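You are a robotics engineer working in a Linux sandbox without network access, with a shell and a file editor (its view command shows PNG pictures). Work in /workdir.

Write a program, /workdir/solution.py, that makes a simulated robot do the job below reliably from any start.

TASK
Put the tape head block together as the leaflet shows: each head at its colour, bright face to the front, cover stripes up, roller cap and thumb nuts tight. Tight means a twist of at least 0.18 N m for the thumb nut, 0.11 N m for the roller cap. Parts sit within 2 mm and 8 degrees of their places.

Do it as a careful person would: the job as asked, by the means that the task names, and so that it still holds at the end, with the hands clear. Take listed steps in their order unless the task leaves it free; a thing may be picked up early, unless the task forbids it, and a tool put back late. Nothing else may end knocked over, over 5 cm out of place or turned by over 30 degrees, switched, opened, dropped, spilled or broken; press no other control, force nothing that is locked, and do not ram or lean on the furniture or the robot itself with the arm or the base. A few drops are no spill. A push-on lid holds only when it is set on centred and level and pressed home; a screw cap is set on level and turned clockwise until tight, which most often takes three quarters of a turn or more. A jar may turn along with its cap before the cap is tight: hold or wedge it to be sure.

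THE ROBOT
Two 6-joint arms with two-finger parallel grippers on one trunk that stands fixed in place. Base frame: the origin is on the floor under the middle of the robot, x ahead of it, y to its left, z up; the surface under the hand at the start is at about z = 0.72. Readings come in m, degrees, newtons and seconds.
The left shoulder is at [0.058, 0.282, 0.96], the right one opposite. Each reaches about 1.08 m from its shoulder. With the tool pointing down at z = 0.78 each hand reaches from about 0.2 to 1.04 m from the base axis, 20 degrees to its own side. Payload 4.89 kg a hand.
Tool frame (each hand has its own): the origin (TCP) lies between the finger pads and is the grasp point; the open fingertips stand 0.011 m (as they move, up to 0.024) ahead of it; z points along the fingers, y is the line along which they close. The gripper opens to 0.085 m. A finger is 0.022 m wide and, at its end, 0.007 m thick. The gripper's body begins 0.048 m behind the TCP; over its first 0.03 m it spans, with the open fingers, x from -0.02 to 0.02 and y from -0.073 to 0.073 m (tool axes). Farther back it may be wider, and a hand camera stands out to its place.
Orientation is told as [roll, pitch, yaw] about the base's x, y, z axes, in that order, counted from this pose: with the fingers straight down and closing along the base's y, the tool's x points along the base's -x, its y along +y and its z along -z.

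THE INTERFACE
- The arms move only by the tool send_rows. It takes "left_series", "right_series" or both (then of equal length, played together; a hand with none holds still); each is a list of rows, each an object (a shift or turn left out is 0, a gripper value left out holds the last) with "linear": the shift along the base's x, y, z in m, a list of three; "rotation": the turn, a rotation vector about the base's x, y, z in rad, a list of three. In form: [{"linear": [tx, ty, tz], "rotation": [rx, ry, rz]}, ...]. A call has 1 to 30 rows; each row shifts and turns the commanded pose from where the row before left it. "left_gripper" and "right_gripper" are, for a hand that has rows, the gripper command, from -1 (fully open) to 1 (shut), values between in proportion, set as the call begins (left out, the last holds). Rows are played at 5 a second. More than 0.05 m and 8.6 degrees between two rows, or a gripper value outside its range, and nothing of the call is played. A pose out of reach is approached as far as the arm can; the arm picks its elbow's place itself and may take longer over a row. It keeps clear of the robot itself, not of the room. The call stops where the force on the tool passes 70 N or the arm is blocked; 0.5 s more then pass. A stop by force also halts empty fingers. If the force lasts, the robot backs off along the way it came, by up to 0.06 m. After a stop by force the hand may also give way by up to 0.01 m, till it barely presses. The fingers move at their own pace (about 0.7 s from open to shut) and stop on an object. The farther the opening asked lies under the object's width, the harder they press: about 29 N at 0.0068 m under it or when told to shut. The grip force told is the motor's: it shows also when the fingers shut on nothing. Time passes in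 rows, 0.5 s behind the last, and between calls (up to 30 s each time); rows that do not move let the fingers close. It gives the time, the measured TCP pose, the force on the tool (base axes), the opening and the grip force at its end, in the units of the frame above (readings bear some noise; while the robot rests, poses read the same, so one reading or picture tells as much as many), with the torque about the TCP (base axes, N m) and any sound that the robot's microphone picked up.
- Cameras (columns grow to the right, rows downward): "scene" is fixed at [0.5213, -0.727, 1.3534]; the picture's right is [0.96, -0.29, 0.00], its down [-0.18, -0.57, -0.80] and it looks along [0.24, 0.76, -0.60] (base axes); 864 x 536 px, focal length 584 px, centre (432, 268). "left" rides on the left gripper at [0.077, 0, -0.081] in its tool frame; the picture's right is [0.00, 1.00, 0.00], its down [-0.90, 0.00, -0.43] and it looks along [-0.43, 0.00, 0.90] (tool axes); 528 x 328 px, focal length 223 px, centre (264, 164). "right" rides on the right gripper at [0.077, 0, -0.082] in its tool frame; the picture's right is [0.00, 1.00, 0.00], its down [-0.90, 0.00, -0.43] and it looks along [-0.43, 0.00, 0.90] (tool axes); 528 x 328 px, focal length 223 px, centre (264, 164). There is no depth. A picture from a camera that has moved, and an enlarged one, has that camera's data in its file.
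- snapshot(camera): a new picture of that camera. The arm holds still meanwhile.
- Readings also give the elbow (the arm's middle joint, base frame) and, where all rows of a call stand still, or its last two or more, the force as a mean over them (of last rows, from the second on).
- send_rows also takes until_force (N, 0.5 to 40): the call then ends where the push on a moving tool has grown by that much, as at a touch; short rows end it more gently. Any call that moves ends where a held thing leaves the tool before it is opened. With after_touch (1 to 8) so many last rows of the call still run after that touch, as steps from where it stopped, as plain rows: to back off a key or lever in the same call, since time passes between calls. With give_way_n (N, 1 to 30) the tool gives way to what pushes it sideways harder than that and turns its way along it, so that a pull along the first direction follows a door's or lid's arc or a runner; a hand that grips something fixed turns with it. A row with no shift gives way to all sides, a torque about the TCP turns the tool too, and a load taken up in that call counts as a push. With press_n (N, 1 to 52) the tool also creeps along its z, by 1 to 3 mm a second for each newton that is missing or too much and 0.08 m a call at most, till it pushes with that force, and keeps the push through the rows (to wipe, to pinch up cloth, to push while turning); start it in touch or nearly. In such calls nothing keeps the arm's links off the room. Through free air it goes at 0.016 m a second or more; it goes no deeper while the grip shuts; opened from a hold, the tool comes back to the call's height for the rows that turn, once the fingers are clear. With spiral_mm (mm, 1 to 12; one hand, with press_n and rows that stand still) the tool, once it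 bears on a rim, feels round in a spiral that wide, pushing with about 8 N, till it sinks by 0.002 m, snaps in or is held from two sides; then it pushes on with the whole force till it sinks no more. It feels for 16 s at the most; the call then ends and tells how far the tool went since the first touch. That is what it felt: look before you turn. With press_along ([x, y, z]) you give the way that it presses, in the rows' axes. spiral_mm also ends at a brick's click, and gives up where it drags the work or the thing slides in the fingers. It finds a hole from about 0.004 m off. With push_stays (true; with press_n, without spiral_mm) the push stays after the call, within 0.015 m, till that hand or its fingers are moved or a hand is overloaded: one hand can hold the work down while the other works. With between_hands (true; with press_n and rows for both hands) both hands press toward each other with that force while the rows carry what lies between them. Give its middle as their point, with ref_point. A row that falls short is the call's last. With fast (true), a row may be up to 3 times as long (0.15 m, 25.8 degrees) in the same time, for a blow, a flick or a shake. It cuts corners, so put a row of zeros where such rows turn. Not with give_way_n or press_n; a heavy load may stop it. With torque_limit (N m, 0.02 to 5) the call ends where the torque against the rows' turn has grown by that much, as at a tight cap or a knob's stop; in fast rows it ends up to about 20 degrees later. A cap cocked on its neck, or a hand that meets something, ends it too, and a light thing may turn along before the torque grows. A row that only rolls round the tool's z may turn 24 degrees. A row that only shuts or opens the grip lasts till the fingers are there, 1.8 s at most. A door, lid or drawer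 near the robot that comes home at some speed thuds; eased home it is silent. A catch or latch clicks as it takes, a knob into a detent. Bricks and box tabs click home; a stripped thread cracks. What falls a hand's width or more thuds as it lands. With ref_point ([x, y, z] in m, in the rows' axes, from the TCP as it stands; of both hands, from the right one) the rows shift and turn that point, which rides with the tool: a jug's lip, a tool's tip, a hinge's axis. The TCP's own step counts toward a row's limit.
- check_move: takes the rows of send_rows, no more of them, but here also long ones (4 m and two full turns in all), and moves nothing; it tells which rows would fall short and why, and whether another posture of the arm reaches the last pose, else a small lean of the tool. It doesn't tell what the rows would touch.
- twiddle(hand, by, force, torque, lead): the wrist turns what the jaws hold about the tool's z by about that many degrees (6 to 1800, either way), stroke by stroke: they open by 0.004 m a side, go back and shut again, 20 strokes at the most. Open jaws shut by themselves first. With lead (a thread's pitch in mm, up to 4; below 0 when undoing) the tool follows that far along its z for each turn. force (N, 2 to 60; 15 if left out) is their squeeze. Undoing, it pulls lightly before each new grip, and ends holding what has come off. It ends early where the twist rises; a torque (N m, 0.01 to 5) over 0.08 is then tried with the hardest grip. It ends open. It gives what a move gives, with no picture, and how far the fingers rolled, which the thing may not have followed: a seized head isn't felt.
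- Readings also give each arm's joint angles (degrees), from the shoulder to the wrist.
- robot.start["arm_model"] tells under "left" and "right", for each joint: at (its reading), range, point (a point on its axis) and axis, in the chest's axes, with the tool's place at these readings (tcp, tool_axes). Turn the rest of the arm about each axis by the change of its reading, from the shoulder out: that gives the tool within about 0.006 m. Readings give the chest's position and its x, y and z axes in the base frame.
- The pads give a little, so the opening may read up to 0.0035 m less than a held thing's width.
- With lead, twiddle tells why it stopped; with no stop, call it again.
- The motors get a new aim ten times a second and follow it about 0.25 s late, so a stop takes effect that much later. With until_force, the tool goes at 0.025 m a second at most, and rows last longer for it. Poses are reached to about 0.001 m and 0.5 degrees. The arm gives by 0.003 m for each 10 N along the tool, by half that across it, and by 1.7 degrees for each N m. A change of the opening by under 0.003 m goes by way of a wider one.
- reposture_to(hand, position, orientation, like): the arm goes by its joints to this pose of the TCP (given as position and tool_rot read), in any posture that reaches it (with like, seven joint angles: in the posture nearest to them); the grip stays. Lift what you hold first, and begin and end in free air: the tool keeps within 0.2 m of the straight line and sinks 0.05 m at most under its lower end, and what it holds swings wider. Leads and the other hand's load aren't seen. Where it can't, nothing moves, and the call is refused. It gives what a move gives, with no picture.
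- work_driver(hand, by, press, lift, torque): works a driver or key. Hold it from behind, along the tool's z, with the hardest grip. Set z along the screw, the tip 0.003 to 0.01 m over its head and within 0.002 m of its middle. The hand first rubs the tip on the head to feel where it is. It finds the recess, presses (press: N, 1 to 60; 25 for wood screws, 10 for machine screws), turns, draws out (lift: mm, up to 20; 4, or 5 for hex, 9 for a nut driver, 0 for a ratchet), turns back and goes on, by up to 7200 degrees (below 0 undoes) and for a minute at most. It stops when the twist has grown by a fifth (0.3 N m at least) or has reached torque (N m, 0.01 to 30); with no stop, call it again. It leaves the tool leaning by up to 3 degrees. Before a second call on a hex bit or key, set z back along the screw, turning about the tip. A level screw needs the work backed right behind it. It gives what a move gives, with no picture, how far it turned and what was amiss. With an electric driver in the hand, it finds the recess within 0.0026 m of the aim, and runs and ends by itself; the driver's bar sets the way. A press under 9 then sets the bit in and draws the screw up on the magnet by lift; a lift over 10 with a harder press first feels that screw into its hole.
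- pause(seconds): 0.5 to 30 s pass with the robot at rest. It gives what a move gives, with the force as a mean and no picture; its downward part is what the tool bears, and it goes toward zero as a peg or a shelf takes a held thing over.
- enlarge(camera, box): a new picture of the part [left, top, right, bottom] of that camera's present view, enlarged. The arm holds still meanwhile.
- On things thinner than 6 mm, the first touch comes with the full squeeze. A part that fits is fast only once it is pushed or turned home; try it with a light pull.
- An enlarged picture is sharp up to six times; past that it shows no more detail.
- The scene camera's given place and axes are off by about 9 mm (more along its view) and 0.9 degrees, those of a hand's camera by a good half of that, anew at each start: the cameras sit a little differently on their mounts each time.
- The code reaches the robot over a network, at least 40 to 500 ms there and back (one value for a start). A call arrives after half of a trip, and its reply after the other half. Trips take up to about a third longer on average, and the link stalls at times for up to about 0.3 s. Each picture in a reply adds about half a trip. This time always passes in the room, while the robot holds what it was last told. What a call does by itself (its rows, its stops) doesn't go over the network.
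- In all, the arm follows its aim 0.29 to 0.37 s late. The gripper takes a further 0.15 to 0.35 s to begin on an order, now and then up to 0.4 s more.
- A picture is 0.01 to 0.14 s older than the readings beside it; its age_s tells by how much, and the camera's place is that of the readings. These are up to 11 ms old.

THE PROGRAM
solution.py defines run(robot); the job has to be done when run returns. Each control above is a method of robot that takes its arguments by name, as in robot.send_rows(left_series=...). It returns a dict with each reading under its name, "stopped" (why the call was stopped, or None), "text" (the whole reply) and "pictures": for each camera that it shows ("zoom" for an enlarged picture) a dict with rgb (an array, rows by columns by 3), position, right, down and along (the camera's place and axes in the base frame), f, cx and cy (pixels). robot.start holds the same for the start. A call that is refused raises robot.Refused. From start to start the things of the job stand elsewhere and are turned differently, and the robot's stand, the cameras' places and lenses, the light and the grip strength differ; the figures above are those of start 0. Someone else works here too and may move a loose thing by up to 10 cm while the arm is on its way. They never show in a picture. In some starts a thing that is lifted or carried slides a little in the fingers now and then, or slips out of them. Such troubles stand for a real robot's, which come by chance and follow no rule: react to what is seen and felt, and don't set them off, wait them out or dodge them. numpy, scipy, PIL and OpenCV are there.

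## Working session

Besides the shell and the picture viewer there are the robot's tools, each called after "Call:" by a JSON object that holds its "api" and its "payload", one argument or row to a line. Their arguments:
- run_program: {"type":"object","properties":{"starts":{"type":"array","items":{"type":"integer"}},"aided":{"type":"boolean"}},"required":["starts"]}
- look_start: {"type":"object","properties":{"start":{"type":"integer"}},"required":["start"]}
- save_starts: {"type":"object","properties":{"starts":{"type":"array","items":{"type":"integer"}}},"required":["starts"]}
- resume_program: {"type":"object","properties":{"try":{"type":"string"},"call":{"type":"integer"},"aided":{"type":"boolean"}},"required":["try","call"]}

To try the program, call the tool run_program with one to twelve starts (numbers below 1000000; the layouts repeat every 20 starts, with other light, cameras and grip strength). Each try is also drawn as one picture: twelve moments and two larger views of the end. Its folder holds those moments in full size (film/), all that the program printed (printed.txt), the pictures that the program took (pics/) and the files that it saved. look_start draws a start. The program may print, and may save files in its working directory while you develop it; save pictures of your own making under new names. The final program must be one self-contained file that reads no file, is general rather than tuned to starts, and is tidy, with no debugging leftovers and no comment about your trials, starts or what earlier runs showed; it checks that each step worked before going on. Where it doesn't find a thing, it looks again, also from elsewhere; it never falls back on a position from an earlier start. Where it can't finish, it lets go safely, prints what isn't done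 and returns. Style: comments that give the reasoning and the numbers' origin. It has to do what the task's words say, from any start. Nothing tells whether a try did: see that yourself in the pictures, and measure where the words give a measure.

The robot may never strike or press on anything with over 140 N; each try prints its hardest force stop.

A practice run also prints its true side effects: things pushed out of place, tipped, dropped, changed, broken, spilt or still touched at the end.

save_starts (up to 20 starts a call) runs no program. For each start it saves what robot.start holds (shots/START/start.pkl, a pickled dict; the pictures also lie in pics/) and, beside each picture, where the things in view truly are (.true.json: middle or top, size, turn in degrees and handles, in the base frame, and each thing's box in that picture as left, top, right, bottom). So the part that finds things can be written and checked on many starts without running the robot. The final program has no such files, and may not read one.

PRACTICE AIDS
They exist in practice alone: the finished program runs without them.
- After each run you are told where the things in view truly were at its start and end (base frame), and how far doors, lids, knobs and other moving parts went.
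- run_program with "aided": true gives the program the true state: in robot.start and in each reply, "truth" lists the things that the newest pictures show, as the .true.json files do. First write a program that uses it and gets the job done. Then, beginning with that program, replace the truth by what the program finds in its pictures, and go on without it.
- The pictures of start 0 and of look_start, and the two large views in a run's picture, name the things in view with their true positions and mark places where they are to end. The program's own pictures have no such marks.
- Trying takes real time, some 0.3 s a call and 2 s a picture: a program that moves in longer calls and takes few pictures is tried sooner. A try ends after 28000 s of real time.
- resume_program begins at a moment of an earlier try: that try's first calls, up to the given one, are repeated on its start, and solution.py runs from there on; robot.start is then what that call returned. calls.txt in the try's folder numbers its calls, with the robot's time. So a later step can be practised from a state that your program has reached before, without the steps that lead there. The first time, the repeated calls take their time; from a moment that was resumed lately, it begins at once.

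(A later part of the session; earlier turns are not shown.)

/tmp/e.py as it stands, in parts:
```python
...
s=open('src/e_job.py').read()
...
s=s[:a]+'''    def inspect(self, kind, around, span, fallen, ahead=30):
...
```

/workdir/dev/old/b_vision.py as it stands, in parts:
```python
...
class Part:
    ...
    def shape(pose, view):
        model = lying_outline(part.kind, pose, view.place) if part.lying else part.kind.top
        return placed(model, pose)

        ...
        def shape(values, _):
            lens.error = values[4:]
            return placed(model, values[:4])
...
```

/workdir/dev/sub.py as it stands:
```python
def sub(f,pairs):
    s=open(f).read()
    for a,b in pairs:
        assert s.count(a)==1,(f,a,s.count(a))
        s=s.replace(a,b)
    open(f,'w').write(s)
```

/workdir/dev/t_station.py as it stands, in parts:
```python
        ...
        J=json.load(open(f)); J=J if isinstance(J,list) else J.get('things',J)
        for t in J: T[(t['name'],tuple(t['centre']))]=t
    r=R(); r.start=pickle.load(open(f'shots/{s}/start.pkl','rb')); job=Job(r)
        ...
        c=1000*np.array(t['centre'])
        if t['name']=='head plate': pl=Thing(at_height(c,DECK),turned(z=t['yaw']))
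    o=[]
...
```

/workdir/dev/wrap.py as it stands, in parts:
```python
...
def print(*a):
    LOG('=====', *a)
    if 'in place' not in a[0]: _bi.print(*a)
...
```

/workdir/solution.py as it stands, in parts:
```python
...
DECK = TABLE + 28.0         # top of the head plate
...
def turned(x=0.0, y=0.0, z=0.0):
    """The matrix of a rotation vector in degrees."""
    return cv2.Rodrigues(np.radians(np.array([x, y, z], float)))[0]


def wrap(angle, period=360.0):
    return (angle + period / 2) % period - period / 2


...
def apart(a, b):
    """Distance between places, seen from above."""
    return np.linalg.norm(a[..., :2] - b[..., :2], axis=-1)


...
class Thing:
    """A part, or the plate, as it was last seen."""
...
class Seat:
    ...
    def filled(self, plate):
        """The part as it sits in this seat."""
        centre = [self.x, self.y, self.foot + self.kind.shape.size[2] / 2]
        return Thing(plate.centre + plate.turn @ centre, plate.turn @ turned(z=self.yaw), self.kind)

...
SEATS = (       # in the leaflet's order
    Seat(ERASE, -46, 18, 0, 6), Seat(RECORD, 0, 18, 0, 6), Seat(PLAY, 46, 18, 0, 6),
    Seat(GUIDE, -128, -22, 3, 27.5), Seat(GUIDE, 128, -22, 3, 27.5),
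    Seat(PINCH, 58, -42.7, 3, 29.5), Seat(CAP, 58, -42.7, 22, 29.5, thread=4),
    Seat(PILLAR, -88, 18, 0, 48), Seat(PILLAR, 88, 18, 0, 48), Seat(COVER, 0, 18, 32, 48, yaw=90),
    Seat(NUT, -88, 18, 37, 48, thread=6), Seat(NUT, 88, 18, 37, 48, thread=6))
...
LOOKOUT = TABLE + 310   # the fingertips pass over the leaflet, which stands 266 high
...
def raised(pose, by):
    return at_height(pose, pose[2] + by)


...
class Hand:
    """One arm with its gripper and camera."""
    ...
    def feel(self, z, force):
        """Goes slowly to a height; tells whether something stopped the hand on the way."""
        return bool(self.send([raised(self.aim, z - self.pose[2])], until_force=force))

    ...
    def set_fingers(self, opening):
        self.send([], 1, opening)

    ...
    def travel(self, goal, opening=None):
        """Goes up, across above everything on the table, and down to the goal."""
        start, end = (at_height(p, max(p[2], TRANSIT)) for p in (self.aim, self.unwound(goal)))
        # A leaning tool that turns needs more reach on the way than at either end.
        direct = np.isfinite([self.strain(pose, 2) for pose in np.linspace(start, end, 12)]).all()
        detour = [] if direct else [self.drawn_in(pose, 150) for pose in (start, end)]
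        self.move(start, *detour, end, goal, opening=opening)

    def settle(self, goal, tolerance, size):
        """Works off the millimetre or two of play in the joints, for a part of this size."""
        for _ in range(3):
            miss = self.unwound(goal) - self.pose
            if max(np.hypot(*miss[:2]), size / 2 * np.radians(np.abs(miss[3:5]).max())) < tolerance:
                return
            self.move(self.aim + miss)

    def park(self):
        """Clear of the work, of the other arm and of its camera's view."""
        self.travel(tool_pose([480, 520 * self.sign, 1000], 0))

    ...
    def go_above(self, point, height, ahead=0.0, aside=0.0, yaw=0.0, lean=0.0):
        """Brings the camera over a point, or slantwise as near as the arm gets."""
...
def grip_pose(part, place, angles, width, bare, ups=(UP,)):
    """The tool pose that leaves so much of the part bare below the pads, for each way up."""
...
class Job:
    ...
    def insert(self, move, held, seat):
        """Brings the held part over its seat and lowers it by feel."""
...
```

View /tmp/a.png

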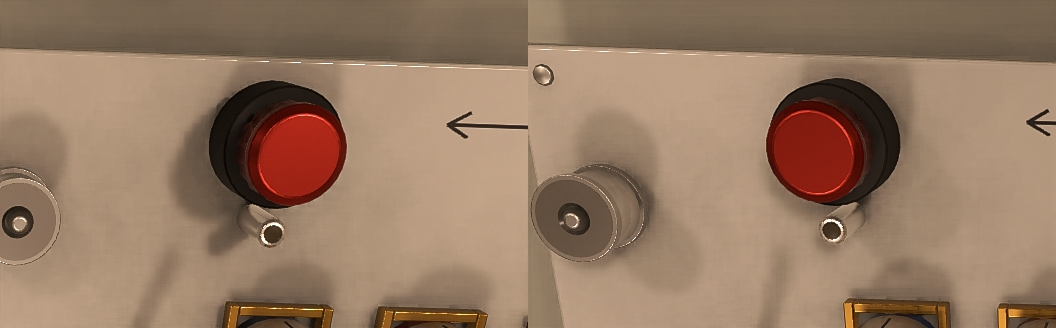

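Call:
{"api": "run_program", "payload": {
  "starts": [612,613,614,615,616,617,618,619,720,725,728,731]
}}

```text
start 612: the program ran to its end; ended at 1227 s after 474 calls; force stops 0; side effects: none; picture: runs/019_start612/film.png
truly, at the start (base frame, m): head plate middle [0.732, 0.067, 0.758], turned -166.0 degrees; erase head middle [0.834, 0.262, 0.743], turned -88.0 degrees; record head middle [0.83, 0.402, 0.743], turned -88.0 degrees; playback head middle [0.832, 0.332, 0.743], turned -88.0 degrees; guide roller middle [0.755, 0.4, 0.741], turned -88.0 degrees; spacer pillar middle [0.933, -0.255, 0.736], turned 111.0 degrees; guide roller middle [0.756, 0.335, 0.741], turned -88.0 degrees; spacer pillar middle [0.652, -0.34, 0.736], turned 171.0 degrees; pinch roller middle [0.758, 0.262, 0.739], turned -88.0 degrees; head cover middle [0.827, -0.266, 0.744], turned -90.0 degrees; thumb nut middle [0.713, -0.226, 0.737], turned -90.0 degrees; thumb nut middle [0.713, -0.296, 0.737], turned -90.0 degrees; roller cap middle [0.767, -0.336, 0.737], turned -90.0 degrees; head parts board middle [0.771, -0.266, 0.731], turned -90.0 degrees
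truly, at the end (base frame, m): head plate middle [0.732, 0.067, 0.758], turned -166.0 degrees; erase head middle [0.781, 0.06, 0.761], turned -166.0 degrees; record head middle [0.736, 0.05, 0.761], turned -166.0 degrees; playback head middle [0.691, 0.038, 0.761], turned -166.0 degrees; guide roller middle [0.602, 0.058, 0.762], turned -119.0 degrees; spacer pillar middle [0.822, 0.071, 0.764], turned 86.0 degrees; guide roller middle [0.851, 0.118, 0.762], turned -88.0 degrees; spacer pillar middle [0.651, 0.028, 0.764], turned -162.0 degrees; pinch roller middle [0.666, 0.095, 0.76], turned -148.0 degrees; head cover middle [0.735, 0.05, 0.782], turned -166.0 degrees; thumb nut middle [0.822, 0.07, 0.792], turned -71.0 degrees; thumb nut middle [0.651, 0.029, 0.792], turned -97.0 degrees; roller cap middle [0.666, 0.095, 0.777], turned -51.0 degrees
erase head: in place
record head: in place
playback head: the part has shifted in the fingers
playback head: in place
guide roller: in place
guide roller: in place
pinch roller: in place
roller cap: in place and tight
spacer pillar: the part has slipped out of the fingers
spacer pillar: in place
spacer pillar: in place
head cover: in place
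thumb nut: in place and tight
thumb nut: in place and tight
The tape head block is complete.

start 613: the program ran to its end; ended at 1314 s after 454 calls; force stops 0; side effects: none; picture: runs/019_start613/film.png
truly, at the start (base frame, m): head plate middle [0.723, 0.048, 0.758], turned -63.0 degrees; erase head middle [0.814, 0.289, 0.743], turned -133.0 degrees; record head middle [0.832, 0.416, 0.743], turned -90.0 degrees; playback head middle [0.83, 0.359, 0.743], turned 83.0 degrees; guide roller middle [0.757, 0.416, 0.741], turned -90.0 degrees; spacer pillar middle [0.682, -0.164, 0.736], turned 42.0 degrees; guide roller middle [0.757, 0.351, 0.741], turned -90.0 degrees; spacer pillar middle [0.786, -0.396, 0.736], turned -144.0 degrees; pinch roller middle [0.756, 0.278, 0.739], turned -90.0 degrees; head cover middle [0.844, -0.26, 0.744], turned -90.0 degrees; thumb nut middle [0.73, -0.22, 0.737], turned -90.0 degrees; thumb nut middle [0.73, -0.276, 0.737], turned 99.0 degrees; roller cap middle [0.783, -0.33, 0.737], turned -90.0 degrees; head parts board middle [0.792, 0.346, 0.725], turned -90.0 degrees; yellow jack plug middle [0.908, 0.389, 0.727], turned 180.0 degrees; yellow jack plug middle [0.943, 0.389, 0.727], turned 180.0 degrees
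truly, at the end (base frame, m): head plate middle [0.723, 0.047, 0.758], turned -63.0 degrees; erase head middle [0.718, 0.096, 0.761], turned -63.0 degrees; record head middle [0.738, 0.055, 0.761], turned -63.0 degrees; playback head middle [0.76, 0.015, 0.761], turned -63.0 degrees; guide roller middle [0.761, -0.076, 0.762], turned -163.0 degrees; guide roller middle [0.645, 0.151, 0.762], turned -105.0 degrees; spacer pillar middle [0.779, -0.023, 0.764], turned -111.0 degrees; pinch roller middle [0.711, -0.024, 0.76], turned -91.0 degrees; head cover middle [0.739, 0.057, 0.782], turned 117.0 degrees; thumb nut middle [0.779, -0.023, 0.792], turned 93.0 degrees; roller cap middle [0.711, -0.024, 0.777], turned -65.0 degrees; head parts board middle [0.792, 0.346, 0.725], turned -90.0 degrees
erase head: in place
record head: in place
playback head: in place
guide roller: in place
guide roller: in place
pinch roller: in place
roller cap: in place and tight
spacer pillar: in place
spacer pillar: in place
head cover: in place
thumb nut: in place and tight
thumb nut: in place and tight
The tape head block is complete.

start 614: the program ran to its end; ended at 1152 s after 454 calls; force stops 0; side effects: none; picture: runs/019_start614/film.png
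truly, at the start (base frame, m): head plate middle [0.743, 0.104, 0.758], turned -160.0 degrees; erase head middle [0.878, 0.32, 0.743], turned -90.0 degrees; record head middle [0.86, 0.443, 0.743], turned -49.0 degrees; playback head middle [0.878, 0.39, 0.743], turned -90.0 degrees; guide roller middle [0.803, 0.46, 0.741], turned -90.0 degrees; spacer pillar middle [0.948, 0.023, 0.736], turned -3.0 degrees; guide roller middle [0.784, 0.412, 0.741], turned 49.0 degrees; spacer pillar middle [0.696, -0.219, 0.736], turned -66.0 degrees; pinch roller middle [0.803, 0.322, 0.739], turned -90.0 degrees; head cover middle [0.884, -0.201, 0.744], turned -80.0 degrees; thumb nut middle [0.765, -0.181, 0.737], turned -80.0 degrees; thumb nut middle [0.777, -0.25, 0.737], turned -80.0 degrees; roller cap middle [0.818, -0.293, 0.737], turned 144.0 degrees; head parts board middle [0.829, -0.21, 0.731], turned -80.0 degrees; head parts board middle [0.838, 0.39, 0.725], turned -90.0 degrees
truly, at the end (base frame, m): head plate middle [0.741, 0.104, 0.758], turned -160.0 degrees; erase head middle [0.791, 0.102, 0.761], turned -161.0 degrees; record head middle [0.747, 0.087, 0.761], turned -160.0 degrees; playback head middle [0.704, 0.071, 0.761], turned -160.0 degrees; guide roller middle [0.613, 0.08, 0.762], turned -120.0 degrees; spacer pillar middle [0.83, 0.117, 0.764], turned 22.0 degrees; guide roller middle [0.853, 0.168, 0.762], turned 50.0 degrees; spacer pillar middle [0.664, 0.057, 0.764], turned -44.0 degrees; pinch roller middle [0.672, 0.125, 0.76], turned -135.0 degrees; head cover middle [0.748, 0.087, 0.782], turned 21.0 degrees; thumb nut middle [0.83, 0.117, 0.792], turned -87.0 degrees; thumb nut middle [0.664, 0.057, 0.792], turned -71.0 degrees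; roller cap middle [0.672, 0.124, 0.777], turned -178.0 degrees
erase head: in place
record head: in place
playback head: in place
guide roller: in place
guide roller: in place
pinch roller: in place
roller cap: in place and tight
spacer pillar: in place
spacer pillar: in place
head cover: in place
thumb nut: in place and tight
thumb nut: in place and tight
The tape head block is complete.

start 615: the program ran to its end; ended at 1480 s after 490 calls; force stops 0; side effects: none; picture: runs/019_start615/film.png
truly, at the start (base frame, m): head plate middle [0.747, 0.058, 0.758], turned -170.0 degrees; erase head middle [0.768, 0.215, 0.743], turned -88.0 degrees; record head middle [0.767, 0.373, 0.743], turned -89.0 degrees; playback head middle [0.766, 0.285, 0.743], turned -88.0 degrees; guide roller middle [0.688, 0.351, 0.741], turned -88.0 degrees; spacer pillar middle [0.853, -0.287, 0.736], turned 127.0 degrees; guide roller middle [0.69, 0.287, 0.741], turned -88.0 degrees; spacer pillar middle [0.636, -0.089, 0.736], turned 4.0 degrees; pinch roller middle [0.693, 0.214, 0.739], turned -88.0 degrees; head cover middle [0.779, -0.316, 0.744], turned -99.0 degrees; thumb nut middle [0.672, -0.259, 0.737], turned -99.0 degrees; thumb nut middle [0.661, -0.329, 0.737], turned -99.0 degrees; roller cap middle [0.703, -0.358, 0.737], turned 121.0 degrees; head parts board middle [0.725, 0.283, 0.725], turned -88.0 degrees; yellow jack plug middle [0.858, 0.339, 0.727], turned 180.0 degrees; yellow jack plug middle [0.893, 0.339, 0.727], turned 180.0 degrees
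truly, at the end (base frame, m): head plate middle [0.747, 0.058, 0.758], turned -170.0 degrees; erase head middle [0.795, 0.049, 0.761], turned -170.0 degrees; record head middle [0.75, 0.04, 0.761], turned -170.0 degrees; playback head middle [0.705, 0.032, 0.761], turned -170.0 degrees; guide roller middle [0.617, 0.057, 0.762], turned -102.0 degrees; guide roller middle [0.87, 0.102, 0.762], turned -78.0 degrees; spacer pillar middle [0.837, 0.055, 0.764], turned 25.0 degrees; pinch roller middle [0.683, 0.091, 0.76], turned -148.0 degrees; head cover middle [0.749, 0.04, 0.782], turned -171.0 degrees; thumb nut middle [0.837, 0.055, 0.792], turned -82.0 degrees; roller cap middle [0.683, 0.09, 0.777], turned 134.0 degrees; head parts board middle [0.723, -0.308, 0.731], turned -99.0 degrees; head parts board middle [0.725, 0.283, 0.725], turned -88.0 degrees
erase head: in place
record head: the part has shifted in the fingers
record head: the part is no longer where it was
record head: in place
playback head: in place
guide roller: in place
guide roller: in place
pinch roller: in place
roller cap: the part has slipped out of the fingers
roller cap: in place and tight
spacer pillar: in place
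spacer pillar: in place
head cover: in place
thumb nut: the part has shifted in the fingers
thumb nut: in place and tight
thumb nut: in place and tight
The tape head block is complete.

start 616: the program ran to its end; ended at 1302 s after 475 calls; force stops 0; side effects: none; picture: runs/019_start616/film.png
truly, at the start (base frame, m): head plate middle [0.745, -0.014, 0.758], turned -76.0 degrees; erase head middle [0.773, 0.215, 0.743], turned -94.0 degrees; record head middle [0.782, 0.355, 0.743], turned -94.0 degrees; playback head middle [0.777, 0.285, 0.743], turned -94.0 degrees; guide roller middle [0.707, 0.36, 0.741], turned -94.0 degrees; spacer pillar middle [0.626, -0.426, 0.728], turned -93.0 degrees; guide roller middle [0.69, 0.29, 0.741], turned 26.0 degrees; spacer pillar middle [0.618, -0.057, 0.736], turned -72.0 degrees; pinch roller middle [0.705, 0.209, 0.739], turned -44.0 degrees; head cover middle [0.791, -0.325, 0.744], turned -93.0 degrees; thumb nut middle [0.679, -0.28, 0.737], turned -93.0 degrees; thumb nut middle [0.675, -0.35, 0.737], turned -93.0 degrees; roller cap middle [0.726, -0.392, 0.737], turned -93.0 degrees; head parts board middle [0.737, 0.288, 0.725], turned -94.0 degrees; head parts board middle [0.735, -0.323, 0.731], turned -93.0 degrees; yellow jack plug middle [0.858, 0.339, 0.727], turned 180.0 degrees
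truly, at the end (base frame, m): head plate middle [0.745, -0.014, 0.758], turned -76.0 degrees; erase head middle [0.75, 0.035, 0.761], turned -75.0 degrees; record head middle [0.761, -0.009, 0.761], turned -76.0 degrees; playback head middle [0.774, -0.054, 0.761], turned -76.0 degrees; guide roller middle [0.755, -0.143, 0.762], turned -154.0 degrees; spacer pillar middle [0.783, -0.094, 0.764], turned -76.0 degrees; guide roller middle [0.691, 0.104, 0.762], turned 11.0 degrees; spacer pillar middle [0.74, 0.076, 0.764], turned -51.0 degrees; pinch roller middle [0.718, -0.081, 0.76], turned -45.0 degrees; head cover middle [0.763, -0.008, 0.782], turned 104.0 degrees; thumb nut middle [0.74, 0.076, 0.792], turned -80.0 degrees; thumb nut middle [0.784, -0.095, 0.792], turned -93.0 degrees; roller cap middle [0.717, -0.081, 0.777], turned -60.0 degrees; head parts board middle [0.735, -0.323, 0.731], turned -93.0 degrees; head parts board middle [0.737, 0.288, 0.725], turned -94.0 degrees
erase head: in place
record head: the part is no longer where it was
record head: in place
playback head: in place
guide roller: in place
guide roller: in place
pinch roller: in place
roller cap: in place and tight
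spacer pillar: in place
spacer pillar: in place
head cover: in place
thumb nut: in place and tight
thumb nut: in place and tight
The tape head block is complete.

start 617: the program ran to its end; ended at 1224 s after 460 calls; force stops 0; side effects: none; picture: runs/019_start617/film.png
truly, at the start (base frame, m): head plate middle [0.764, 0.041, 0.758], turned 76.0 degrees; erase head middle [0.695, 0.268, 0.743], turned -95.0 degrees; record head middle [0.706, 0.407, 0.743], turned -95.0 degrees; playback head middle [0.7, 0.337, 0.743], turned -95.0 degrees; guide roller middle [0.645, 0.393, 0.741], turned -62.0 degrees; spacer pillar middle [0.535, -0.301, 0.736], turned 42.0 degrees; guide roller middle [0.643, 0.347, 0.741], turned -78.0 degrees; spacer pillar middle [0.671, -0.408, 0.728], turned 3.0 degrees; pinch roller middle [0.62, 0.276, 0.739], turned -95.0 degrees; head cover middle [0.737, -0.257, 0.744], turned -85.0 degrees; thumb nut middle [0.62, -0.226, 0.737], turned -85.0 degrees; thumb nut middle [0.626, -0.296, 0.737], turned -85.0 degrees; roller cap middle [0.682, -0.332, 0.737], turned -85.0 degrees; head parts board middle [0.681, -0.262, 0.731], turned -85.0 degrees; head parts board middle [0.66, 0.341, 0.725], turned -95.0 degrees; yellow jack plug middle [0.808, 0.389, 0.727], turned 180.0 degrees
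truly, at the end (base frame, m): head plate middle [0.763, 0.042, 0.758], turned 76.0 degrees; erase head middle [0.735, 0.002, 0.761], turned 76.0 degrees; record head middle [0.746, 0.046, 0.761], turned 75.0 degrees; playback head middle [0.757, 0.09, 0.761], turned 77.0 degrees; guide roller middle [0.816, 0.16, 0.762], turned -91.0 degrees; spacer pillar middle [0.725, -0.039, 0.764], turned 58.0 degrees; guide roller middle [0.753, -0.088, 0.762], turned -107.0 degrees; spacer pillar middle [0.767, 0.131, 0.764], turned 107.0 degrees; pinch roller middle [0.82, 0.087, 0.76], turned -110.0 degrees; head cover middle [0.747, 0.046, 0.782], turned 76.0 degrees; thumb nut middle [0.724, -0.039, 0.792], turned -102.0 degrees; thumb nut middle [0.767, 0.131, 0.792], turned -77.0 degrees; roller cap middle [0.819, 0.087, 0.777], turned -28.0 degrees; head parts board middle [0.66, 0.341, 0.725], turned -95.0 degrees; head parts board middle [0.681, -0.262, 0.731], turned -85.0 degrees; yellow session lead middle [0.825, 0.525, 0.723]
erase head: in place
record head: in place
playback head: in place
guide roller: in place
guide roller: in place
pinch roller: in place
roller cap: in place and tight
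spacer pillar: in place
spacer pillar: in place
head cover: in place
thumb nut: in place and tight
thumb nut: in place and tight
The tape head block is complete.

start 618: the program ran to its end; ended at 1252 s after 440 calls; force stops 0; side effects: none; picture: runs/019_start618/film.png
truly, at the start (base frame, m): head plate middle [0.756, 0.003, 0.758], turned -170.0 degrees; erase head middle [0.915, 0.164, 0.743], turned -98.0 degrees; record head middle [0.926, 0.315, 0.743], turned 108.0 degrees; playback head middle [0.924, 0.234, 0.743], turned -98.0 degrees; guide roller middle [0.881, 0.324, 0.741], turned -146.0 degrees; spacer pillar middle [1.004, -0.061, 0.736], turned 157.0 degrees; guide roller middle [0.85, 0.249, 0.741], turned -98.0 degrees; spacer pillar middle [0.995, -0.151, 0.736], turned -37.0 degrees; pinch roller middle [0.84, 0.177, 0.739], turned -98.0 degrees; head cover middle [0.938, -0.37, 0.744], turned -97.0 degrees; thumb nut middle [0.812, -0.328, 0.737], turned -107.0 degrees; thumb nut middle [0.821, -0.386, 0.737], turned -97.0 degrees; roller cap middle [0.869, -0.432, 0.737], turned -97.0 degrees; head parts board middle [0.884, 0.239, 0.725], turned -98.0 degrees; yellow jack plug middle [1.008, 0.289, 0.727], turned 180.0 degrees; yellow jack plug middle [1.043, 0.289, 0.727], turned 180.0 degrees
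truly, at the end (base frame, m): head plate middle [0.756, 0.003, 0.758], turned -170.0 degrees; erase head middle [0.805, -0.007, 0.761], turned -170.0 degrees; record head middle [0.759, -0.015, 0.761], turned -170.0 degrees; playback head middle [0.714, -0.022, 0.761], turned -169.0 degrees; guide roller middle [0.626, 0.002, 0.762], turned -176.0 degrees; spacer pillar middle [0.845, 0.001, 0.764], turned 154.0 degrees; guide roller middle [0.877, 0.047, 0.762], turned -100.0 degrees; spacer pillar middle [0.672, -0.03, 0.764], turned -36.0 degrees; pinch roller middle [0.691, 0.035, 0.76], turned -162.0 degrees; head cover middle [0.76, -0.014, 0.782], turned -170.0 degrees; thumb nut middle [0.846, 0.001, 0.792], turned -115.0 degrees; thumb nut middle [0.672, -0.03, 0.792], turned -88.0 degrees; roller cap middle [0.691, 0.035, 0.777], turned -48.0 degrees
erase head: in place
record head: in place
playback head: in place
guide roller: in place
guide roller: in place
pinch roller: the part is no longer where it was
pinch roller: in place
roller cap: in place and tight
spacer pillar: in place
spacer pillar: in place
head cover: in place
thumb nut: in place and tight
thumb nut: in place and tight
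The tape head block is complete.

start 619: the program ran to its end; ended at 1100 s after 420 calls; force stops 0; side effects: none; picture: runs/019_start619/film.png
truly, at the start (base frame, m): head plate middle [0.73, 0.104, 0.758], turned -170.0 degrees; erase head middle [0.875, 0.313, 0.743], turned 54.0 degrees; record head middle [0.875, 0.452, 0.743], turned -153.0 degrees; playback head middle [0.884, 0.393, 0.743], turned -90.0 degrees; guide roller middle [0.809, 0.464, 0.741], turned -90.0 degrees; spacer pillar middle [0.721, -0.297, 0.736], turned -101.0 degrees; guide roller middle [0.793, 0.398, 0.741], turned 31.0 degrees; spacer pillar middle [0.956, -0.073, 0.736], turned -84.0 degrees; pinch roller middle [0.809, 0.326, 0.739], turned -90.0 degrees; head cover middle [0.896, -0.215, 0.744], turned -91.0 degrees; thumb nut middle [0.782, -0.174, 0.737], turned -91.0 degrees; thumb nut middle [0.782, -0.244, 0.737], turned -91.0 degrees; roller cap middle [0.834, -0.284, 0.737], turned -91.0 degrees; head parts board middle [0.84, -0.214, 0.731], turned -91.0 degrees; head parts board middle [0.844, 0.393, 0.725], turned -90.0 degrees
truly, at the end (base frame, m): head plate middle [0.73, 0.104, 0.758], turned -170.0 degrees; erase head middle [0.778, 0.095, 0.761], turned -169.0 degrees; record head middle [0.734, 0.087, 0.761], turned -170.0 degrees; playback head middle [0.689, 0.078, 0.761], turned -170.0 degrees; guide roller middle [0.601, 0.103, 0.762], turned -116.0 degrees; guide roller middle [0.852, 0.148, 0.762], turned 20.0 degrees; spacer pillar middle [0.82, 0.102, 0.764], turned -78.0 degrees; pinch roller middle [0.666, 0.136, 0.76], turned -150.0 degrees; head cover middle [0.733, 0.086, 0.782], turned -170.0 degrees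; thumb nut middle [0.82, 0.102, 0.792], turned -94.0 degrees; thumb nut middle [0.647, 0.071, 0.792], turned -80.0 degrees; roller cap middle [0.666, 0.136, 0.777], turned -59.0 degrees
erase head: in place
record head: in place
playback head: in place
guide roller: in place
guide roller: the part is no longer where it was
guide roller: in place
pinch roller: in place
roller cap: in place and tight
spacer pillar: in place
spacer pillar: in place
head cover: in place
thumb nut: in place and tight
thumb nut: in place and tight
The tape head block is complete.

start 720: the program ran to its end; ended at 1109 s after 411 calls; force stops 0; side effects: none; picture: runs/019_start720/film.png
truly, at the start (base frame, m): head plate middle [0.742, 0.045, 0.758], turned 13.0 degrees; erase head middle [0.802, 0.275, 0.743], turned -93.0 degrees; record head middle [0.81, 0.415, 0.743], turned -93.0 degrees; playback head middle [0.806, 0.345, 0.743], turned -93.0 degrees; guide roller middle [0.735, 0.419, 0.741], turned -93.0 degrees; spacer pillar middle [0.765, -0.118, 0.736], turned 37.0 degrees; guide roller middle [0.731, 0.354, 0.741], turned -93.0 degrees; spacer pillar middle [0.933, -0.148, 0.736], turned -91.0 degrees; pinch roller middle [0.727, 0.281, 0.739], turned -93.0 degrees; head cover middle [0.833, -0.296, 0.744], turned -105.0 degrees; thumb nut middle [0.721, -0.206, 0.737], turned 135.0 degrees; thumb nut middle [0.716, -0.296, 0.737], turned -105.0 degrees; roller cap middle [0.756, -0.348, 0.737], turned -105.0 degrees; head parts board middle [0.766, 0.347, 0.725], turned -93.0 degrees; head parts board middle [0.779, -0.282, 0.731], turned -105.0 degrees; yellow jack plug middle [0.908, 0.389, 0.727], turned 180.0 degrees
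truly, at the end (base frame, m): head plate middle [0.742, 0.044, 0.758], turned 13.0 degrees; erase head middle [0.694, 0.051, 0.761], turned 13.0 degrees; record head middle [0.738, 0.062, 0.761], turned 13.0 degrees; playback head middle [0.783, 0.072, 0.761], turned 13.0 degrees; guide roller middle [0.872, 0.052, 0.762], turned -123.0 degrees; spacer pillar middle [0.652, 0.042, 0.764], turned 52.0 degrees; guide roller middle [0.622, -0.006, 0.762], turned -98.0 degrees; spacer pillar middle [0.823, 0.082, 0.764], turned -78.0 degrees; pinch roller middle [0.809, 0.016, 0.76], turned -154.0 degrees; head cover middle [0.738, 0.063, 0.782], turned -167.0 degrees; thumb nut middle [0.652, 0.042, 0.792], turned 143.0 degrees; thumb nut middle [0.824, 0.082, 0.792], turned -84.0 degrees; roller cap middle [0.808, 0.016, 0.777], turned -79.0 degrees; head parts board middle [0.766, 0.347, 0.725], turned -93.0 degrees
erase head: in place
record head: in place
playback head: in place
guide roller: in place
guide roller: in place
pinch roller: in place
roller cap: in place and tight
spacer pillar: in place
spacer pillar: in place
head cover: in place
thumb nut: in place and tight
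thumb nut: in place and tight
The tape head block is complete.

start 725: the program ran to its end; ended at 1598 s after 575 calls; force stops 0; side effects: none; picture: runs/019_start725/film.png
truly, at the start (base frame, m): head plate middle [0.766, -0.112, 0.758], turned 11.0 degrees; erase head middle [0.91, 0.164, 0.743], turned -96.0 degrees; record head middle [0.91, 0.306, 0.743], turned 85.0 degrees; playback head middle [0.909, 0.246, 0.743], turned 176.0 degrees; guide roller middle [0.864, 0.323, 0.741], turned -161.0 degrees; spacer pillar middle [1.008, -0.413, 0.736], turned -147.0 degrees; guide roller middle [0.843, 0.246, 0.741], turned -96.0 degrees; spacer pillar middle [0.841, -0.503, 0.728], turned -3.0 degrees; pinch roller middle [0.836, 0.173, 0.739], turned -96.0 degrees; head cover middle [0.925, -0.363, 0.744], turned -90.0 degrees; thumb nut middle [0.811, -0.303, 0.737], turned 150.0 degrees; thumb nut middle [0.814, -0.409, 0.737], turned -94.0 degrees; roller cap middle [0.863, -0.432, 0.737], turned -90.0 degrees; head parts board middle [0.869, -0.362, 0.731], turned -90.0 degrees; head parts board middle [0.877, 0.237, 0.725], turned -96.0 degrees
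truly, at the end (base frame, m): head plate middle [0.766, -0.112, 0.758], turned 11.0 degrees; erase head middle [0.717, -0.103, 0.761], turned 11.0 degrees; record head middle [0.763, -0.094, 0.761], turned 11.0 degrees; playback head middle [0.808, -0.085, 0.761], turned 10.0 degrees; guide roller middle [0.896, -0.11, 0.762], turned 151.0 degrees; spacer pillar middle [0.849, -0.078, 0.764], turned -115.0 degrees; guide roller middle [0.644, -0.157, 0.762], turned -103.0 degrees; spacer pillar middle [0.676, -0.111, 0.764], turned 165.0 degrees; pinch roller middle [0.831, -0.144, 0.76], turned -140.0 degrees; head cover middle [0.762, -0.094, 0.782], turned 10.0 degrees; thumb nut middle [0.676, -0.111, 0.792], turned 150.0 degrees; thumb nut middle [0.849, -0.078, 0.792], turned -94.0 degrees; roller cap middle [0.831, -0.144, 0.777], turned -52.0 degrees
erase head: the part has shifted in the fingers
erase head: in place
record head: the part is no longer where it was
record head: in place
playback head: in place
guide roller: in place
guide roller: the part has shifted in the fingers
guide roller: in place
pinch roller: in place
roller cap: the part has shifted in the fingers
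roller cap: in place and tight
spacer pillar: in place
spacer pillar: in place
head cover: the part has slipped out of the fingers
head cover: the part has slipped out of the fingers
head cover: in place
thumb nut: in place and tight
thumb nut: in place and tight
The tape head block is complete.

start 728: the program ran to its end; ended at 1277 s after 442 calls; force stops 0; side effects: none; picture: runs/019_start728/film.png
truly, at the start (base frame, m): head plate middle [0.758, -0.04, 0.758], turned -139.0 degrees; erase head middle [0.926, 0.173, 0.743], turned -163.0 degrees; record head middle [0.897, 0.324, 0.743], turned -136.0 degrees; playback head middle [0.92, 0.259, 0.743], turned -85.0 degrees; guide roller middle [0.84, 0.322, 0.741], turned -85.0 degrees; spacer pillar middle [0.99, -0.038, 0.736], turned -143.0 degrees; guide roller middle [0.845, 0.258, 0.741], turned -85.0 degrees; spacer pillar middle [0.81, -0.473, 0.736], turned -60.0 degrees; pinch roller middle [0.851, 0.185, 0.739], turned -85.0 degrees; head cover middle [0.929, -0.357, 0.744], turned -94.0 degrees; thumb nut middle [0.819, -0.308, 0.737], turned -94.0 degrees; thumb nut middle [0.813, -0.378, 0.737], turned -94.0 degrees; roller cap middle [0.861, -0.412, 0.737], turned -99.0 degrees; head parts board middle [0.88, 0.256, 0.725], turned -85.0 degrees; yellow jack plug middle [1.008, 0.29, 0.727], turned -180.0 degrees; yellow jack plug middle [1.042, 0.29, 0.727], turned 180.0 degrees
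truly, at the end (base frame, m): head plate middle [0.757, -0.04, 0.758], turned -139.0 degrees; erase head middle [0.804, -0.024, 0.761], turned -139.0 degrees; record head middle [0.769, -0.053, 0.761], turned -139.0 degrees; playback head middle [0.734, -0.084, 0.761], turned -140.0 degrees; guide roller middle [0.646, -0.106, 0.762], turned -115.0 degrees; guide roller middle [0.84, 0.06, 0.762], turned -130.0 degrees; spacer pillar middle [0.703, -0.111, 0.764], turned -30.0 degrees; pinch roller middle [0.685, -0.045, 0.76], turned -115.0 degrees; head cover middle [0.77, -0.054, 0.782], turned 41.0 degrees; thumb nut middle [0.836, 0.004, 0.792], turned -107.0 degrees; thumb nut middle [0.702, -0.111, 0.792], turned -103.0 degrees; roller cap middle [0.685, -0.045, 0.777], turned -65.0 degrees
erase head: in place
record head: in place
playback head: in place
guide roller: in place
guide roller: in place
pinch roller: in place
roller cap: in place and tight
spacer pillar: in place
spacer pillar: in place
head cover: in place
thumb nut: in place and tight
thumb nut: in place and tight
The tape head block is complete.

start 731: the program ran to its end; ended at 1243 s after 419 calls; force stops 0; side effects: none; picture: runs/019_start731/film.png
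truly, at the start (base frame, m): head plate middle [0.759, -0.126, 0.758], turned -178.0 degrees; erase head middle [0.817, 0.196, 0.743], turned -92.0 degrees; record head middle [0.823, 0.336, 0.743], turned -92.0 degrees; playback head middle [0.827, 0.254, 0.743], turned 50.0 degrees; guide roller middle [0.748, 0.339, 0.741], turned -92.0 degrees; spacer pillar middle [0.658, -0.322, 0.736], turned -29.0 degrees; guide roller middle [0.745, 0.274, 0.741], turned -92.0 degrees; spacer pillar middle [0.702, -0.255, 0.746], turned 124.0 degrees; pinch roller middle [0.748, 0.186, 0.739], turned -147.0 degrees; head cover middle [0.834, -0.368, 0.744], turned -93.0 degrees; thumb nut middle [0.724, -0.34, 0.737], turned 169.0 degrees; thumb nut middle [0.718, -0.392, 0.737], turned -93.0 degrees; roller cap middle [0.769, -0.434, 0.737], turned -93.0 degrees; head parts board middle [0.78, 0.268, 0.725], turned -92.0 degrees; yellow jack plug middle [0.908, 0.29, 0.727], turned -180.0 degrees; yellow jack plug middle [0.942, 0.29, 0.727], turned 180.0 degrees
truly, at the end (base frame, m): head plate middle [0.759, -0.126, 0.758], turned -178.0 degrees; erase head middle [0.805, -0.142, 0.761], turned -178.0 degrees; record head middle [0.76, -0.144, 0.761], turned -178.0 degrees; playback head middle [0.713, -0.146, 0.761], turned -177.0 degrees; guide roller middle [0.63, -0.108, 0.762], turned -122.0 degrees; spacer pillar middle [0.672, -0.146, 0.764], turned -14.0 degrees; guide roller middle [0.886, -0.1, 0.762], turned -137.0 degrees; spacer pillar middle [0.847, -0.141, 0.764], turned 141.0 degrees; pinch roller middle [0.699, -0.084, 0.76], turned 168.0 degrees; head cover middle [0.76, -0.143, 0.782], turned 2.0 degrees; thumb nut middle [0.847, -0.141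, 0.792], turned 150.0 degrees; thumb nut middle [0.671, -0.147, 0.792], turned -93.0 degrees; roller cap middle [0.699, -0.085, 0.777], turned -60.0 degrees; head parts board middle [0.778, -0.365, 0.731], turned -93.0 degrees
erase head: in place
record head: in place
playback head: in place
guide roller: in place
guide roller: in place
pinch roller: in place
roller cap: in place and tight
spacer pillar: in place
spacer pillar: in place
head cover: in place
thumb nut: the part is no longer where it was
thumb nut: in place and tight
thumb nut: in place and tight
The tape head block is complete.
```

```bash
cd /workdir; cat dev/exp.py; cat dev/twyaw.py; grep -h twiddle runs/013_start302/trace.txt runs/013_start315/trace.txt | sed -E 's/ +/ /g' | cut -c1-520
```

```text
def experiment(robot):
    def tw(**k):
        r = robot.twiddle(hand='right', lead=1.0, **k)
        _bi.print(k, r['right_position'][2], r['time_s'], r.get('fingers rolled'), r.get('strokes'), r['stopped'])
        return r['stopped']
    for i in range(2):
        if tw(by=1800, torque=0.2): break
    tw(by=60, torque=0.2)
    tw(by=60, torque=0.22)
    for t in (0.21, 0.22, 0.23, 0.24, 0.25): tw(by=60, torque=t, force=21)
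    tw(by=60, torque=0.2)
    r = robot.send_rows(right_series=[{}], right_gripper=1.0)
    for i in range(5):
        r = robot.send_rows(right_series=[{'rotation': [0, 0, -0.02]}, {}, {}, {}])
        _bi.print(r['right_tool_rot'], r['right_moment'], r['right_grip_force'])
    r = robot.send_rows(right_series=[{}], right_gripper=0.0)
import re,sys,glob
for f in sorted(glob.glob('/workdir/runs/%s/trace.txt'%sys.argv[1])):
    L=open(f).read().split('\n'); o=''; last=None; tot=0
    for l in L:
        m=re.search(r'-> \[[^]]*\] \[(\S+),',l)
        if not m: 
            if 'in place' in l:
                if 'tight' in l: print(f.split('/')[-2],l[6:16],o)
                o=''; tot=0
            continue
        y=float(m[1])
        if "gripper': 1.0" in l: g=y; o+=' grip %.1f'%y; F=re.search(r'w \S+/(\d+)',l)[1]
        elif 'twiddle' in l:
            if not tot: o+=' ->%.1f (%sN) rolled'%(last,F)
            tot=1; o+=' '+re.search(r'rolled: (\d+)',l)[1]+'/'+re.search(r'strokes: (\d+)',l)[1]
        elif "until_force': 3" in l: o+=' ->%.1f'%y
        last=y
#259 twiddle R {'lead': 1.0, 'by': 1800, 'torque': 0.154} -> [646.7 72.9 799.1] [-119.8, -0.2, -0.1] F [-0.03, 0.16, 0.01] M [0.02, -0.02, 0.01] w 37.9/0 t 633.4 ['fingers rolled: 1050.0', 'strokes: 7'] {'fingers rolled': 1050.0, 'strokes': 7}
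#260 twiddle R {'lead': 1.0, 'by': 1800, 'torque': 0.154} -> [646.1 73.1 798.2] [26.9, 0.2, -0.9] F [-0.01, 0.01, -0.24] M [0.02, 0.0, 0.01] w 37.4/0 t 681.0 STOP the twist at the wrist rose to the torque asked for ['fingers rolled: 386.0', 'strokes: 5', 'stopped: the twist at the wrist rose to the torque asked for'] {'fingers rolled': 386.0, 'strokes': 5}
#374 twiddle L {'lead': 1.0, 'by': 1800, 'torque': 0.252} -> [706.7 219.1 814. ] [-159.5, -0.1, -0.4] F [-0.03, 0.02, -0.15] M [0.0, -0.02, 0.03] w 37.4/0 t 1001.8 ['fingers rolled: 1060.0', 'strokes: 7'] {'fingers rolled': 1060.0, 'strokes': 7}
#375 twiddle L {'lead': 1.0, 'by': 1800, 'torque': 0.252} -> [706.6 219.3 813.5] [-159.3, 0.3, 0.5] F [-0.19, 0.08, -0.06] M [0.01, -0.04, -0.02] w 37.4/0 t 1067.0 ['fingers rolled: 900.0', 'strokes: 6'] {'fingers rolled': 900.0, 'strokes': 6}
#376 twiddle L {'lead': 1.0, 'by': 1800, 'torque': 0.252} -> [706.2 219.2 813.2] [-27.4, -0.4, -0.1] F [0.15, 0.11, -0.12] M [0.0, 0.03, -0.02] w 38.0/0 t 1103.2 STOP the twist at the wrist rose to the torque asked for ['fingers rolled: 201.0', 'strokes: 4', 'stopped: the twist at the wrist rose to the torque asked for'] {'fingers rolled': 201.0, 'strokes': 4}
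#400 twiddle L {'lead': 1.0, 'by': 1800, 'torque': 0.252} -> [706.8 42.6 813.8] [-175.0, 0.4, -0.6] F [0.02, 0.21, -0.58] M [-0.01, -0.02, -0.01] w 37.5/0 t 1216.2 ['fingers rolled: 1060.0', 'strokes: 7'] {'fingers rolled': 1060.0, 'strokes': 7}
#401 twiddle L {'lead': 1.0, 'by': 1800, 'torque': 0.252} -> [706.9 43.1 810.6] [-175.3, 0.5, 0.0] F [-0.16, 0.15, -0.17] M [-0.01, 0.02, -0.03] w 37.5/0 t 1282.1 ['fingers rolled: 900.0', 'strokes: 6'] {'fingers rolled': 900.0, 'strokes': 6}
#402 twiddle L {'lead': 1.0, 'by': 1800, 'torque': 0.252} -> [707.3 43. 809.5] [14.6, -0.6, 0.1] F [0.0, 0.2, -0.21] M [0.02, -0.01, -0.02] w 37.5/0 t 1318.0 STOP the twist at the wrist rose to the torque asked for ['fingers rolled: 226.0', 'strokes: 4', 'stopped: the twist at the wrist rose to the torque asked for'] {'fingers rolled': 226.0, 'strokes': 4}
#259 twiddle R {'lead': 1.0, 'by': 1800, 'torque': 0.154} -> [682.5 90. 798.9] [-119.7, 0.6, -0.4] F [-0.06, -0.02, -0.2] M [0.0, -0.03, 0.01] w 38.7/0 t 501.7 ['fingers rolled: 1050.0', 'strokes: 7'] {'fingers rolled': 1050.0, 'strokes': 7}
#260 twiddle R {'lead': 1.0, 'by': 1800, 'torque': 0.154} -> [682.3 89.8 799. ] [26.4, 0.1, 0.9] F [-0.25, -0.02, 0.1] M [-0.01, 0.0, -0.03] w 38.0/0 t 548.4 STOP the twist at the wrist rose to the torque asked for ['fingers rolled: 384.0', 'strokes: 5', 'stopped: the twist at the wrist rose to the torque asked for'] {'fingers rolled': 384.0, 'strokes': 5}
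#364 twiddle L {'lead': 1.0, 'by': 1800, 'torque': 0.252} -> [836.8 55.2 816.2] [-164.8, 0.0, -0.1] F [-0.25, 0.06, -0.76] M [-0.03, 0.03, -0.04] w 37.9/0 t 797.9 ['fingers rolled: 1050.0', 'strokes: 7'] {'fingers rolled': 1050.0, 'strokes': 7}
#365 twiddle L {'lead': 1.0, 'by': 1800, 'torque': 0.252} -> [837.2 55.4 814.3] [-164.9, 0.3, -0.4] F [-0.05, -0.17, 0.02] M [-0.02, -0.02, 0.01] w 37.9/0 t 860.0 ['fingers rolled: 900.0', 'strokes: 6'] {'fingers rolled': 900.0, 'strokes': 6}
#366 twiddle L {'lead': 1.0, 'by': 1800, 'torque': 0.252} -> [837.2 55.4 813.4] [-33.7, 0.2, 0.3] F [-0.15, 0.22, -0.1] M [0.03, 0.0, -0.01] w 37.9/0 t 894.0 STOP the twist at the wrist rose to the torque asked for ['fingers rolled: 203.0', 'strokes: 4', 'stopped: the twist at the wrist rose to the torque asked for'] {'fingers rolled': 203.0, 'strokes': 4}
#391 twiddle R {'lead': 1.0, 'by': 1800, 'torque': 0.252} -> [663.8 24.7 815.1] [-119.8, 0.9, -0.3] F [0.09, 0.08, -0.53] M [-0.02, -0.01, 0.0] w 38.0/0 t 997.1 ['fingers rolled: 1050.0', 'strokes: 7'] {'fingers rolled': 1050.0, 'strokes': 7}
#392 twiddle R {'lead': 1.0, 'by': 1800, 'torque': 0.252} -> [662.8 25.7 813.2] [-129.7, 0.9, 0.4] F [0.29, -0.56, -0.12] M [-0.02, -0.03, 0.01] w 38.0/0 t 1061.0 ['fingers rolled: 910.0', 'strokes: 6'] {'fingers rolled': 910.0, 'strokes': 6}
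#393 twiddle R {'lead': 1.0, 'by': 1800, 'torque': 0.252} -> [663.5 24.8 812.9] [12.1, -0.5, -0.1] F [0.02, 0.1, -0.11] M [0.02, 0.01, 0.01] w 38.0/0 t 1096.4 STOP the twist at the wrist rose to the torque asked for ['fingers rolled: 203.0', 'strokes: 4', 'stopped: the twist at the wrist rose to the torque asked for'] {'fingers rolled': 203.0, 'strokes': 4}
```

```bash
cd /workdir && cmp solution.py dev/final_v1.py && cat > dev/audit.py <<'E'


class _Robot:
    def __init__(s, r):
        s._r = r; s.start = dict(r.pause(seconds=0.5))
        s.start['pictures'] = {c: r.snapshot(camera=c)['pictures'][c] for c in ('left', 'right')}
    def __getattr__(s, n): return getattr(s._r, n)

def run(robot):
    robot = _Robot(robot); hand = Hand(robot, 'right')
    def truth():
        t = robot.snapshot(camera='right')['truth']
        return t if isinstance(t, list) else t.get('things', t)
    seen = []
    for ahead, aside in ((30, 100), (-120, -100)):
        hand.go_above(np.array([740, 40, DECK]), LOOKOUT, ahead, aside); seen += truth()
    print(seen[0])
    mid = lambda t: 1000 * np.array(t['middle'])
    yaw = lambda t: [v for k, v in t.items() if k.startswith('turn')][0]
    p = [t for t in seen if t['name'] == 'head plate'][0]
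    plate = Thing(np.r_[mid(p)[:2], DECK], turned(z=yaw(p)))
    def at(seat, ts): return min((t for t in ts if t['name'] == seat.kind.name), key=lambda t: apart(mid(t), seat.filled(plate).centre))
    for seat in SEATS:
        print(seat.kind.name, np.round((mid(at(seat, seen)) - seat.filled(plate).centre) @ plate.turn, 2))
    for seat in SEATS:
        if not seat.thread: continue
        part = seat.filled(plate)
        pose = grip_pose(part, part.centre, (0, 0, 0), 26, part.kind.shape.bare + 1)
        hand.travel(raised(pose, 30), 38); hand.settle(raised(pose, 30), 0.5, 26); hand.feel(pose[2], 5)
        y0 = yaw(at(seat, truth()))
        hand.set_fingers(0)
        out = []
        for i in range(7):
            robot.send_rows(right_series=[{'rotation': [0, 0, -0.012]}, {}, {}])
            m = np.mean([robot.pause(seconds=0.5)['right_moment'][2] for _ in range(8)])
            out.append('%.2f Nm/%.1f deg' % (m, wrap(yaw(at(seat, truth())) - y0)))
        print(seat.kind.name, 'grip', hand.grip_force, out)
        hand.set_fingers(38); hand.aim = hand.pose.copy()
    hand.park()
E
cat src/*.py dev/audit.py > solution.py; for s in 613 615 616; do tail -1 runs/019_start$s/calls.txt; grep -c twiddle runs/019_start$s/calls.txt; done; for d in runs/018* runs/019*; do echo -n "${d: -3}:$(grep -c twiddle $d/calls.txt) "; done; head -c 600 shots/1/pics/*scene.true.json
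```

```text
454 1313.6 s send_rows
8
490 1479.5 s send_rows
8
475 1301.9 s send_rows
10
600:16 601:10 602:8 603:8 604:13 605:8 606:8 607:8 608:8 609:8 610:10 611:8 612:8 613:8 614:8 615:8 616:10 617:8 618:8 619:8 720:8 725:8 728:8 731:10 {"time_s": 0.0, "things": [{"name": "head plate", "centre": [0.715, 0.004, 0.758], "size": [0.3, 0.13, 0.076], "yaw": -92.0, "tilt": 0, "foot_top_z": [0.72, 0.796], "box": [322, 291, 394, 347]}, {"name": "erase head", "centre": [0.714, 0.21, 0.743], "size": [0.024, 0.022, 0.027], "yaw": -4.0, "tilt": 0, "foot_top_z": [0.73, 0.757], "box": [322, 343, 340, 365]}, {"name": "record head", "centre": [0.716, 0.349, 0.743], "size": [0.024, 0.022, 0.027], "yaw": -64.0, "tilt": 0, "foot_top_z": [0.73, 0.757], "box": [269, 403, 287, 424]}, {"name": "playback head", "centre": [0.722, 0.298, 0.743], "size
```

```bash
cd /workdir && python3 - <<'E'
import sys; sys.path.insert(0,'dev')
from sub import sub
sub('dev/audit.py',[("t['middle']","t['centre']"),("[v for k, v in t.items() if k.startswith('turn')][0]","t['yaw']"),("    print(seen[0])\n","")])
E
cat src/*.py dev/audit.py > solution.py
```

```text
(no output)
```

Call:
{"api": "resume_program", "payload": {
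  "try": "018_start604",
  "call": 421,
  "aided": true
}}

```text
start 604: the program ran to its end; ended at 1429 s after 239 calls; force stops 0; side effects: none; picture: runs/020_start604/film.png
truly, at the start (base frame, m): head plate middle [0.769, 0.084, 0.758], turned 140.0 degrees; erase head middle [0.866, 0.339, 0.743], turned -89.0 degrees; record head middle [0.864, 0.479, 0.743], turned -89.0 degrees; playback head middle [0.865, 0.409, 0.743], turned -89.0 degrees; guide roller middle [0.799, 0.465, 0.741], turned -123.0 degrees; spacer pillar middle [0.945, -0.196, 0.736], turned -133.0 degrees; guide roller middle [0.79, 0.413, 0.741], turned -89.0 degrees; spacer pillar middle [0.724, -0.316, 0.736], turned 65.0 degrees; pinch roller middle [0.791, 0.34, 0.739], turned -89.0 degrees; head cover middle [0.894, -0.21, 0.744], turned -90.0 degrees; thumb nut middle [0.786, -0.184, 0.737], turned -47.0 degrees; thumb nut middle [0.78, -0.24, 0.737], turned -90.0 degrees; roller cap middle [0.833, -0.28, 0.737], turned -90.0 degrees; head parts board middle [0.825, 0.409, 0.725], turned -89.0 degrees; head parts board middle [0.838, -0.21, 0.731], turned -90.0 degrees
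truly, at the end (base frame, m): head plate middle [0.767, 0.083, 0.758], turned 141.0 degrees; erase head middle [0.792, 0.04, 0.761], turned 141.0 degrees; record head middle [0.756, 0.069, 0.761], turned 140.0 degrees; playback head middle [0.72, 0.099, 0.761], turned 140.0 degrees; guide roller middle [0.682, 0.181, 0.762], turned -166.0 degrees; spacer pillar middle [0.824, 0.013, 0.764], turned -131.0 degrees; guide roller middle [0.88, 0.019, 0.762], turned -118.0 degrees; spacer pillar middle [0.688, 0.125, 0.764], turned 101.0 degrees; pinch roller middle [0.75, 0.153, 0.76], turned -59.0 degrees; head cover middle [0.755, 0.07, 0.782], turned 140.0 degrees; thumb nut middle [0.824, 0.014, 0.792], turned -60.0 degrees; thumb nut middle [0.688, 0.125, 0.792], turned -78.0 degrees; roller cap middle [0.75, 0.153, 0.777], turned -68.0 degrees
erase head [ 0.29  0.31 -0.1 ]
record head [-0.26 -0.2  -0.1 ]
playback head [ 0.59 -0.86 -0.1 ]
guide roller [-0.09  0.62  0.  ]
guide roller [-1.05 -1.3   0.  ]
pinch roller [-0.74 -1.    0.  ]
roller cap [-0.74 -1.    0.  ]
spacer pillar [-0.35  0.53  0.  ]
spacer pillar [-0.17 -0.92  0.  ]
head cover [ 1.14 -0.35  0.  ]
thumb nut [ 0.28 -0.25  0.  ]
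thumb nut [-0.17 -0.92  0.  ]
roller cap grip 42.0 ['0.02 Nm/-1.0 deg', '0.01 Nm/-1.0 deg', '0.06 Nm/-1.0 deg', '0.00 Nm/-1.0 deg', '-0.05 Nm/-1.0 deg', '-0.05 Nm/-1.0 deg', '0.01 Nm/-1.0 deg']
thumb nut grip 42.1 ['-0.00 Nm/0.0 deg', '0.01 Nm/0.0 deg', '0.01 Nm/0.0 deg', '-0.01 Nm/0.0 deg', '0.01 Nm/0.0 deg', '-0.03 Nm/0.0 deg', '0.00 Nm/-1.0 deg']
thumb nut grip 41.7 ['0.06 Nm/-1.0 deg', '0.08 Nm/-2.0 deg', '0.09 Nm/-2.0 deg', '0.09 Nm/-3.0 deg', '0.07 Nm/-3.0 deg', '0.09 Nm/-4.0 deg', '0.10 Nm/-5.0 deg']
```

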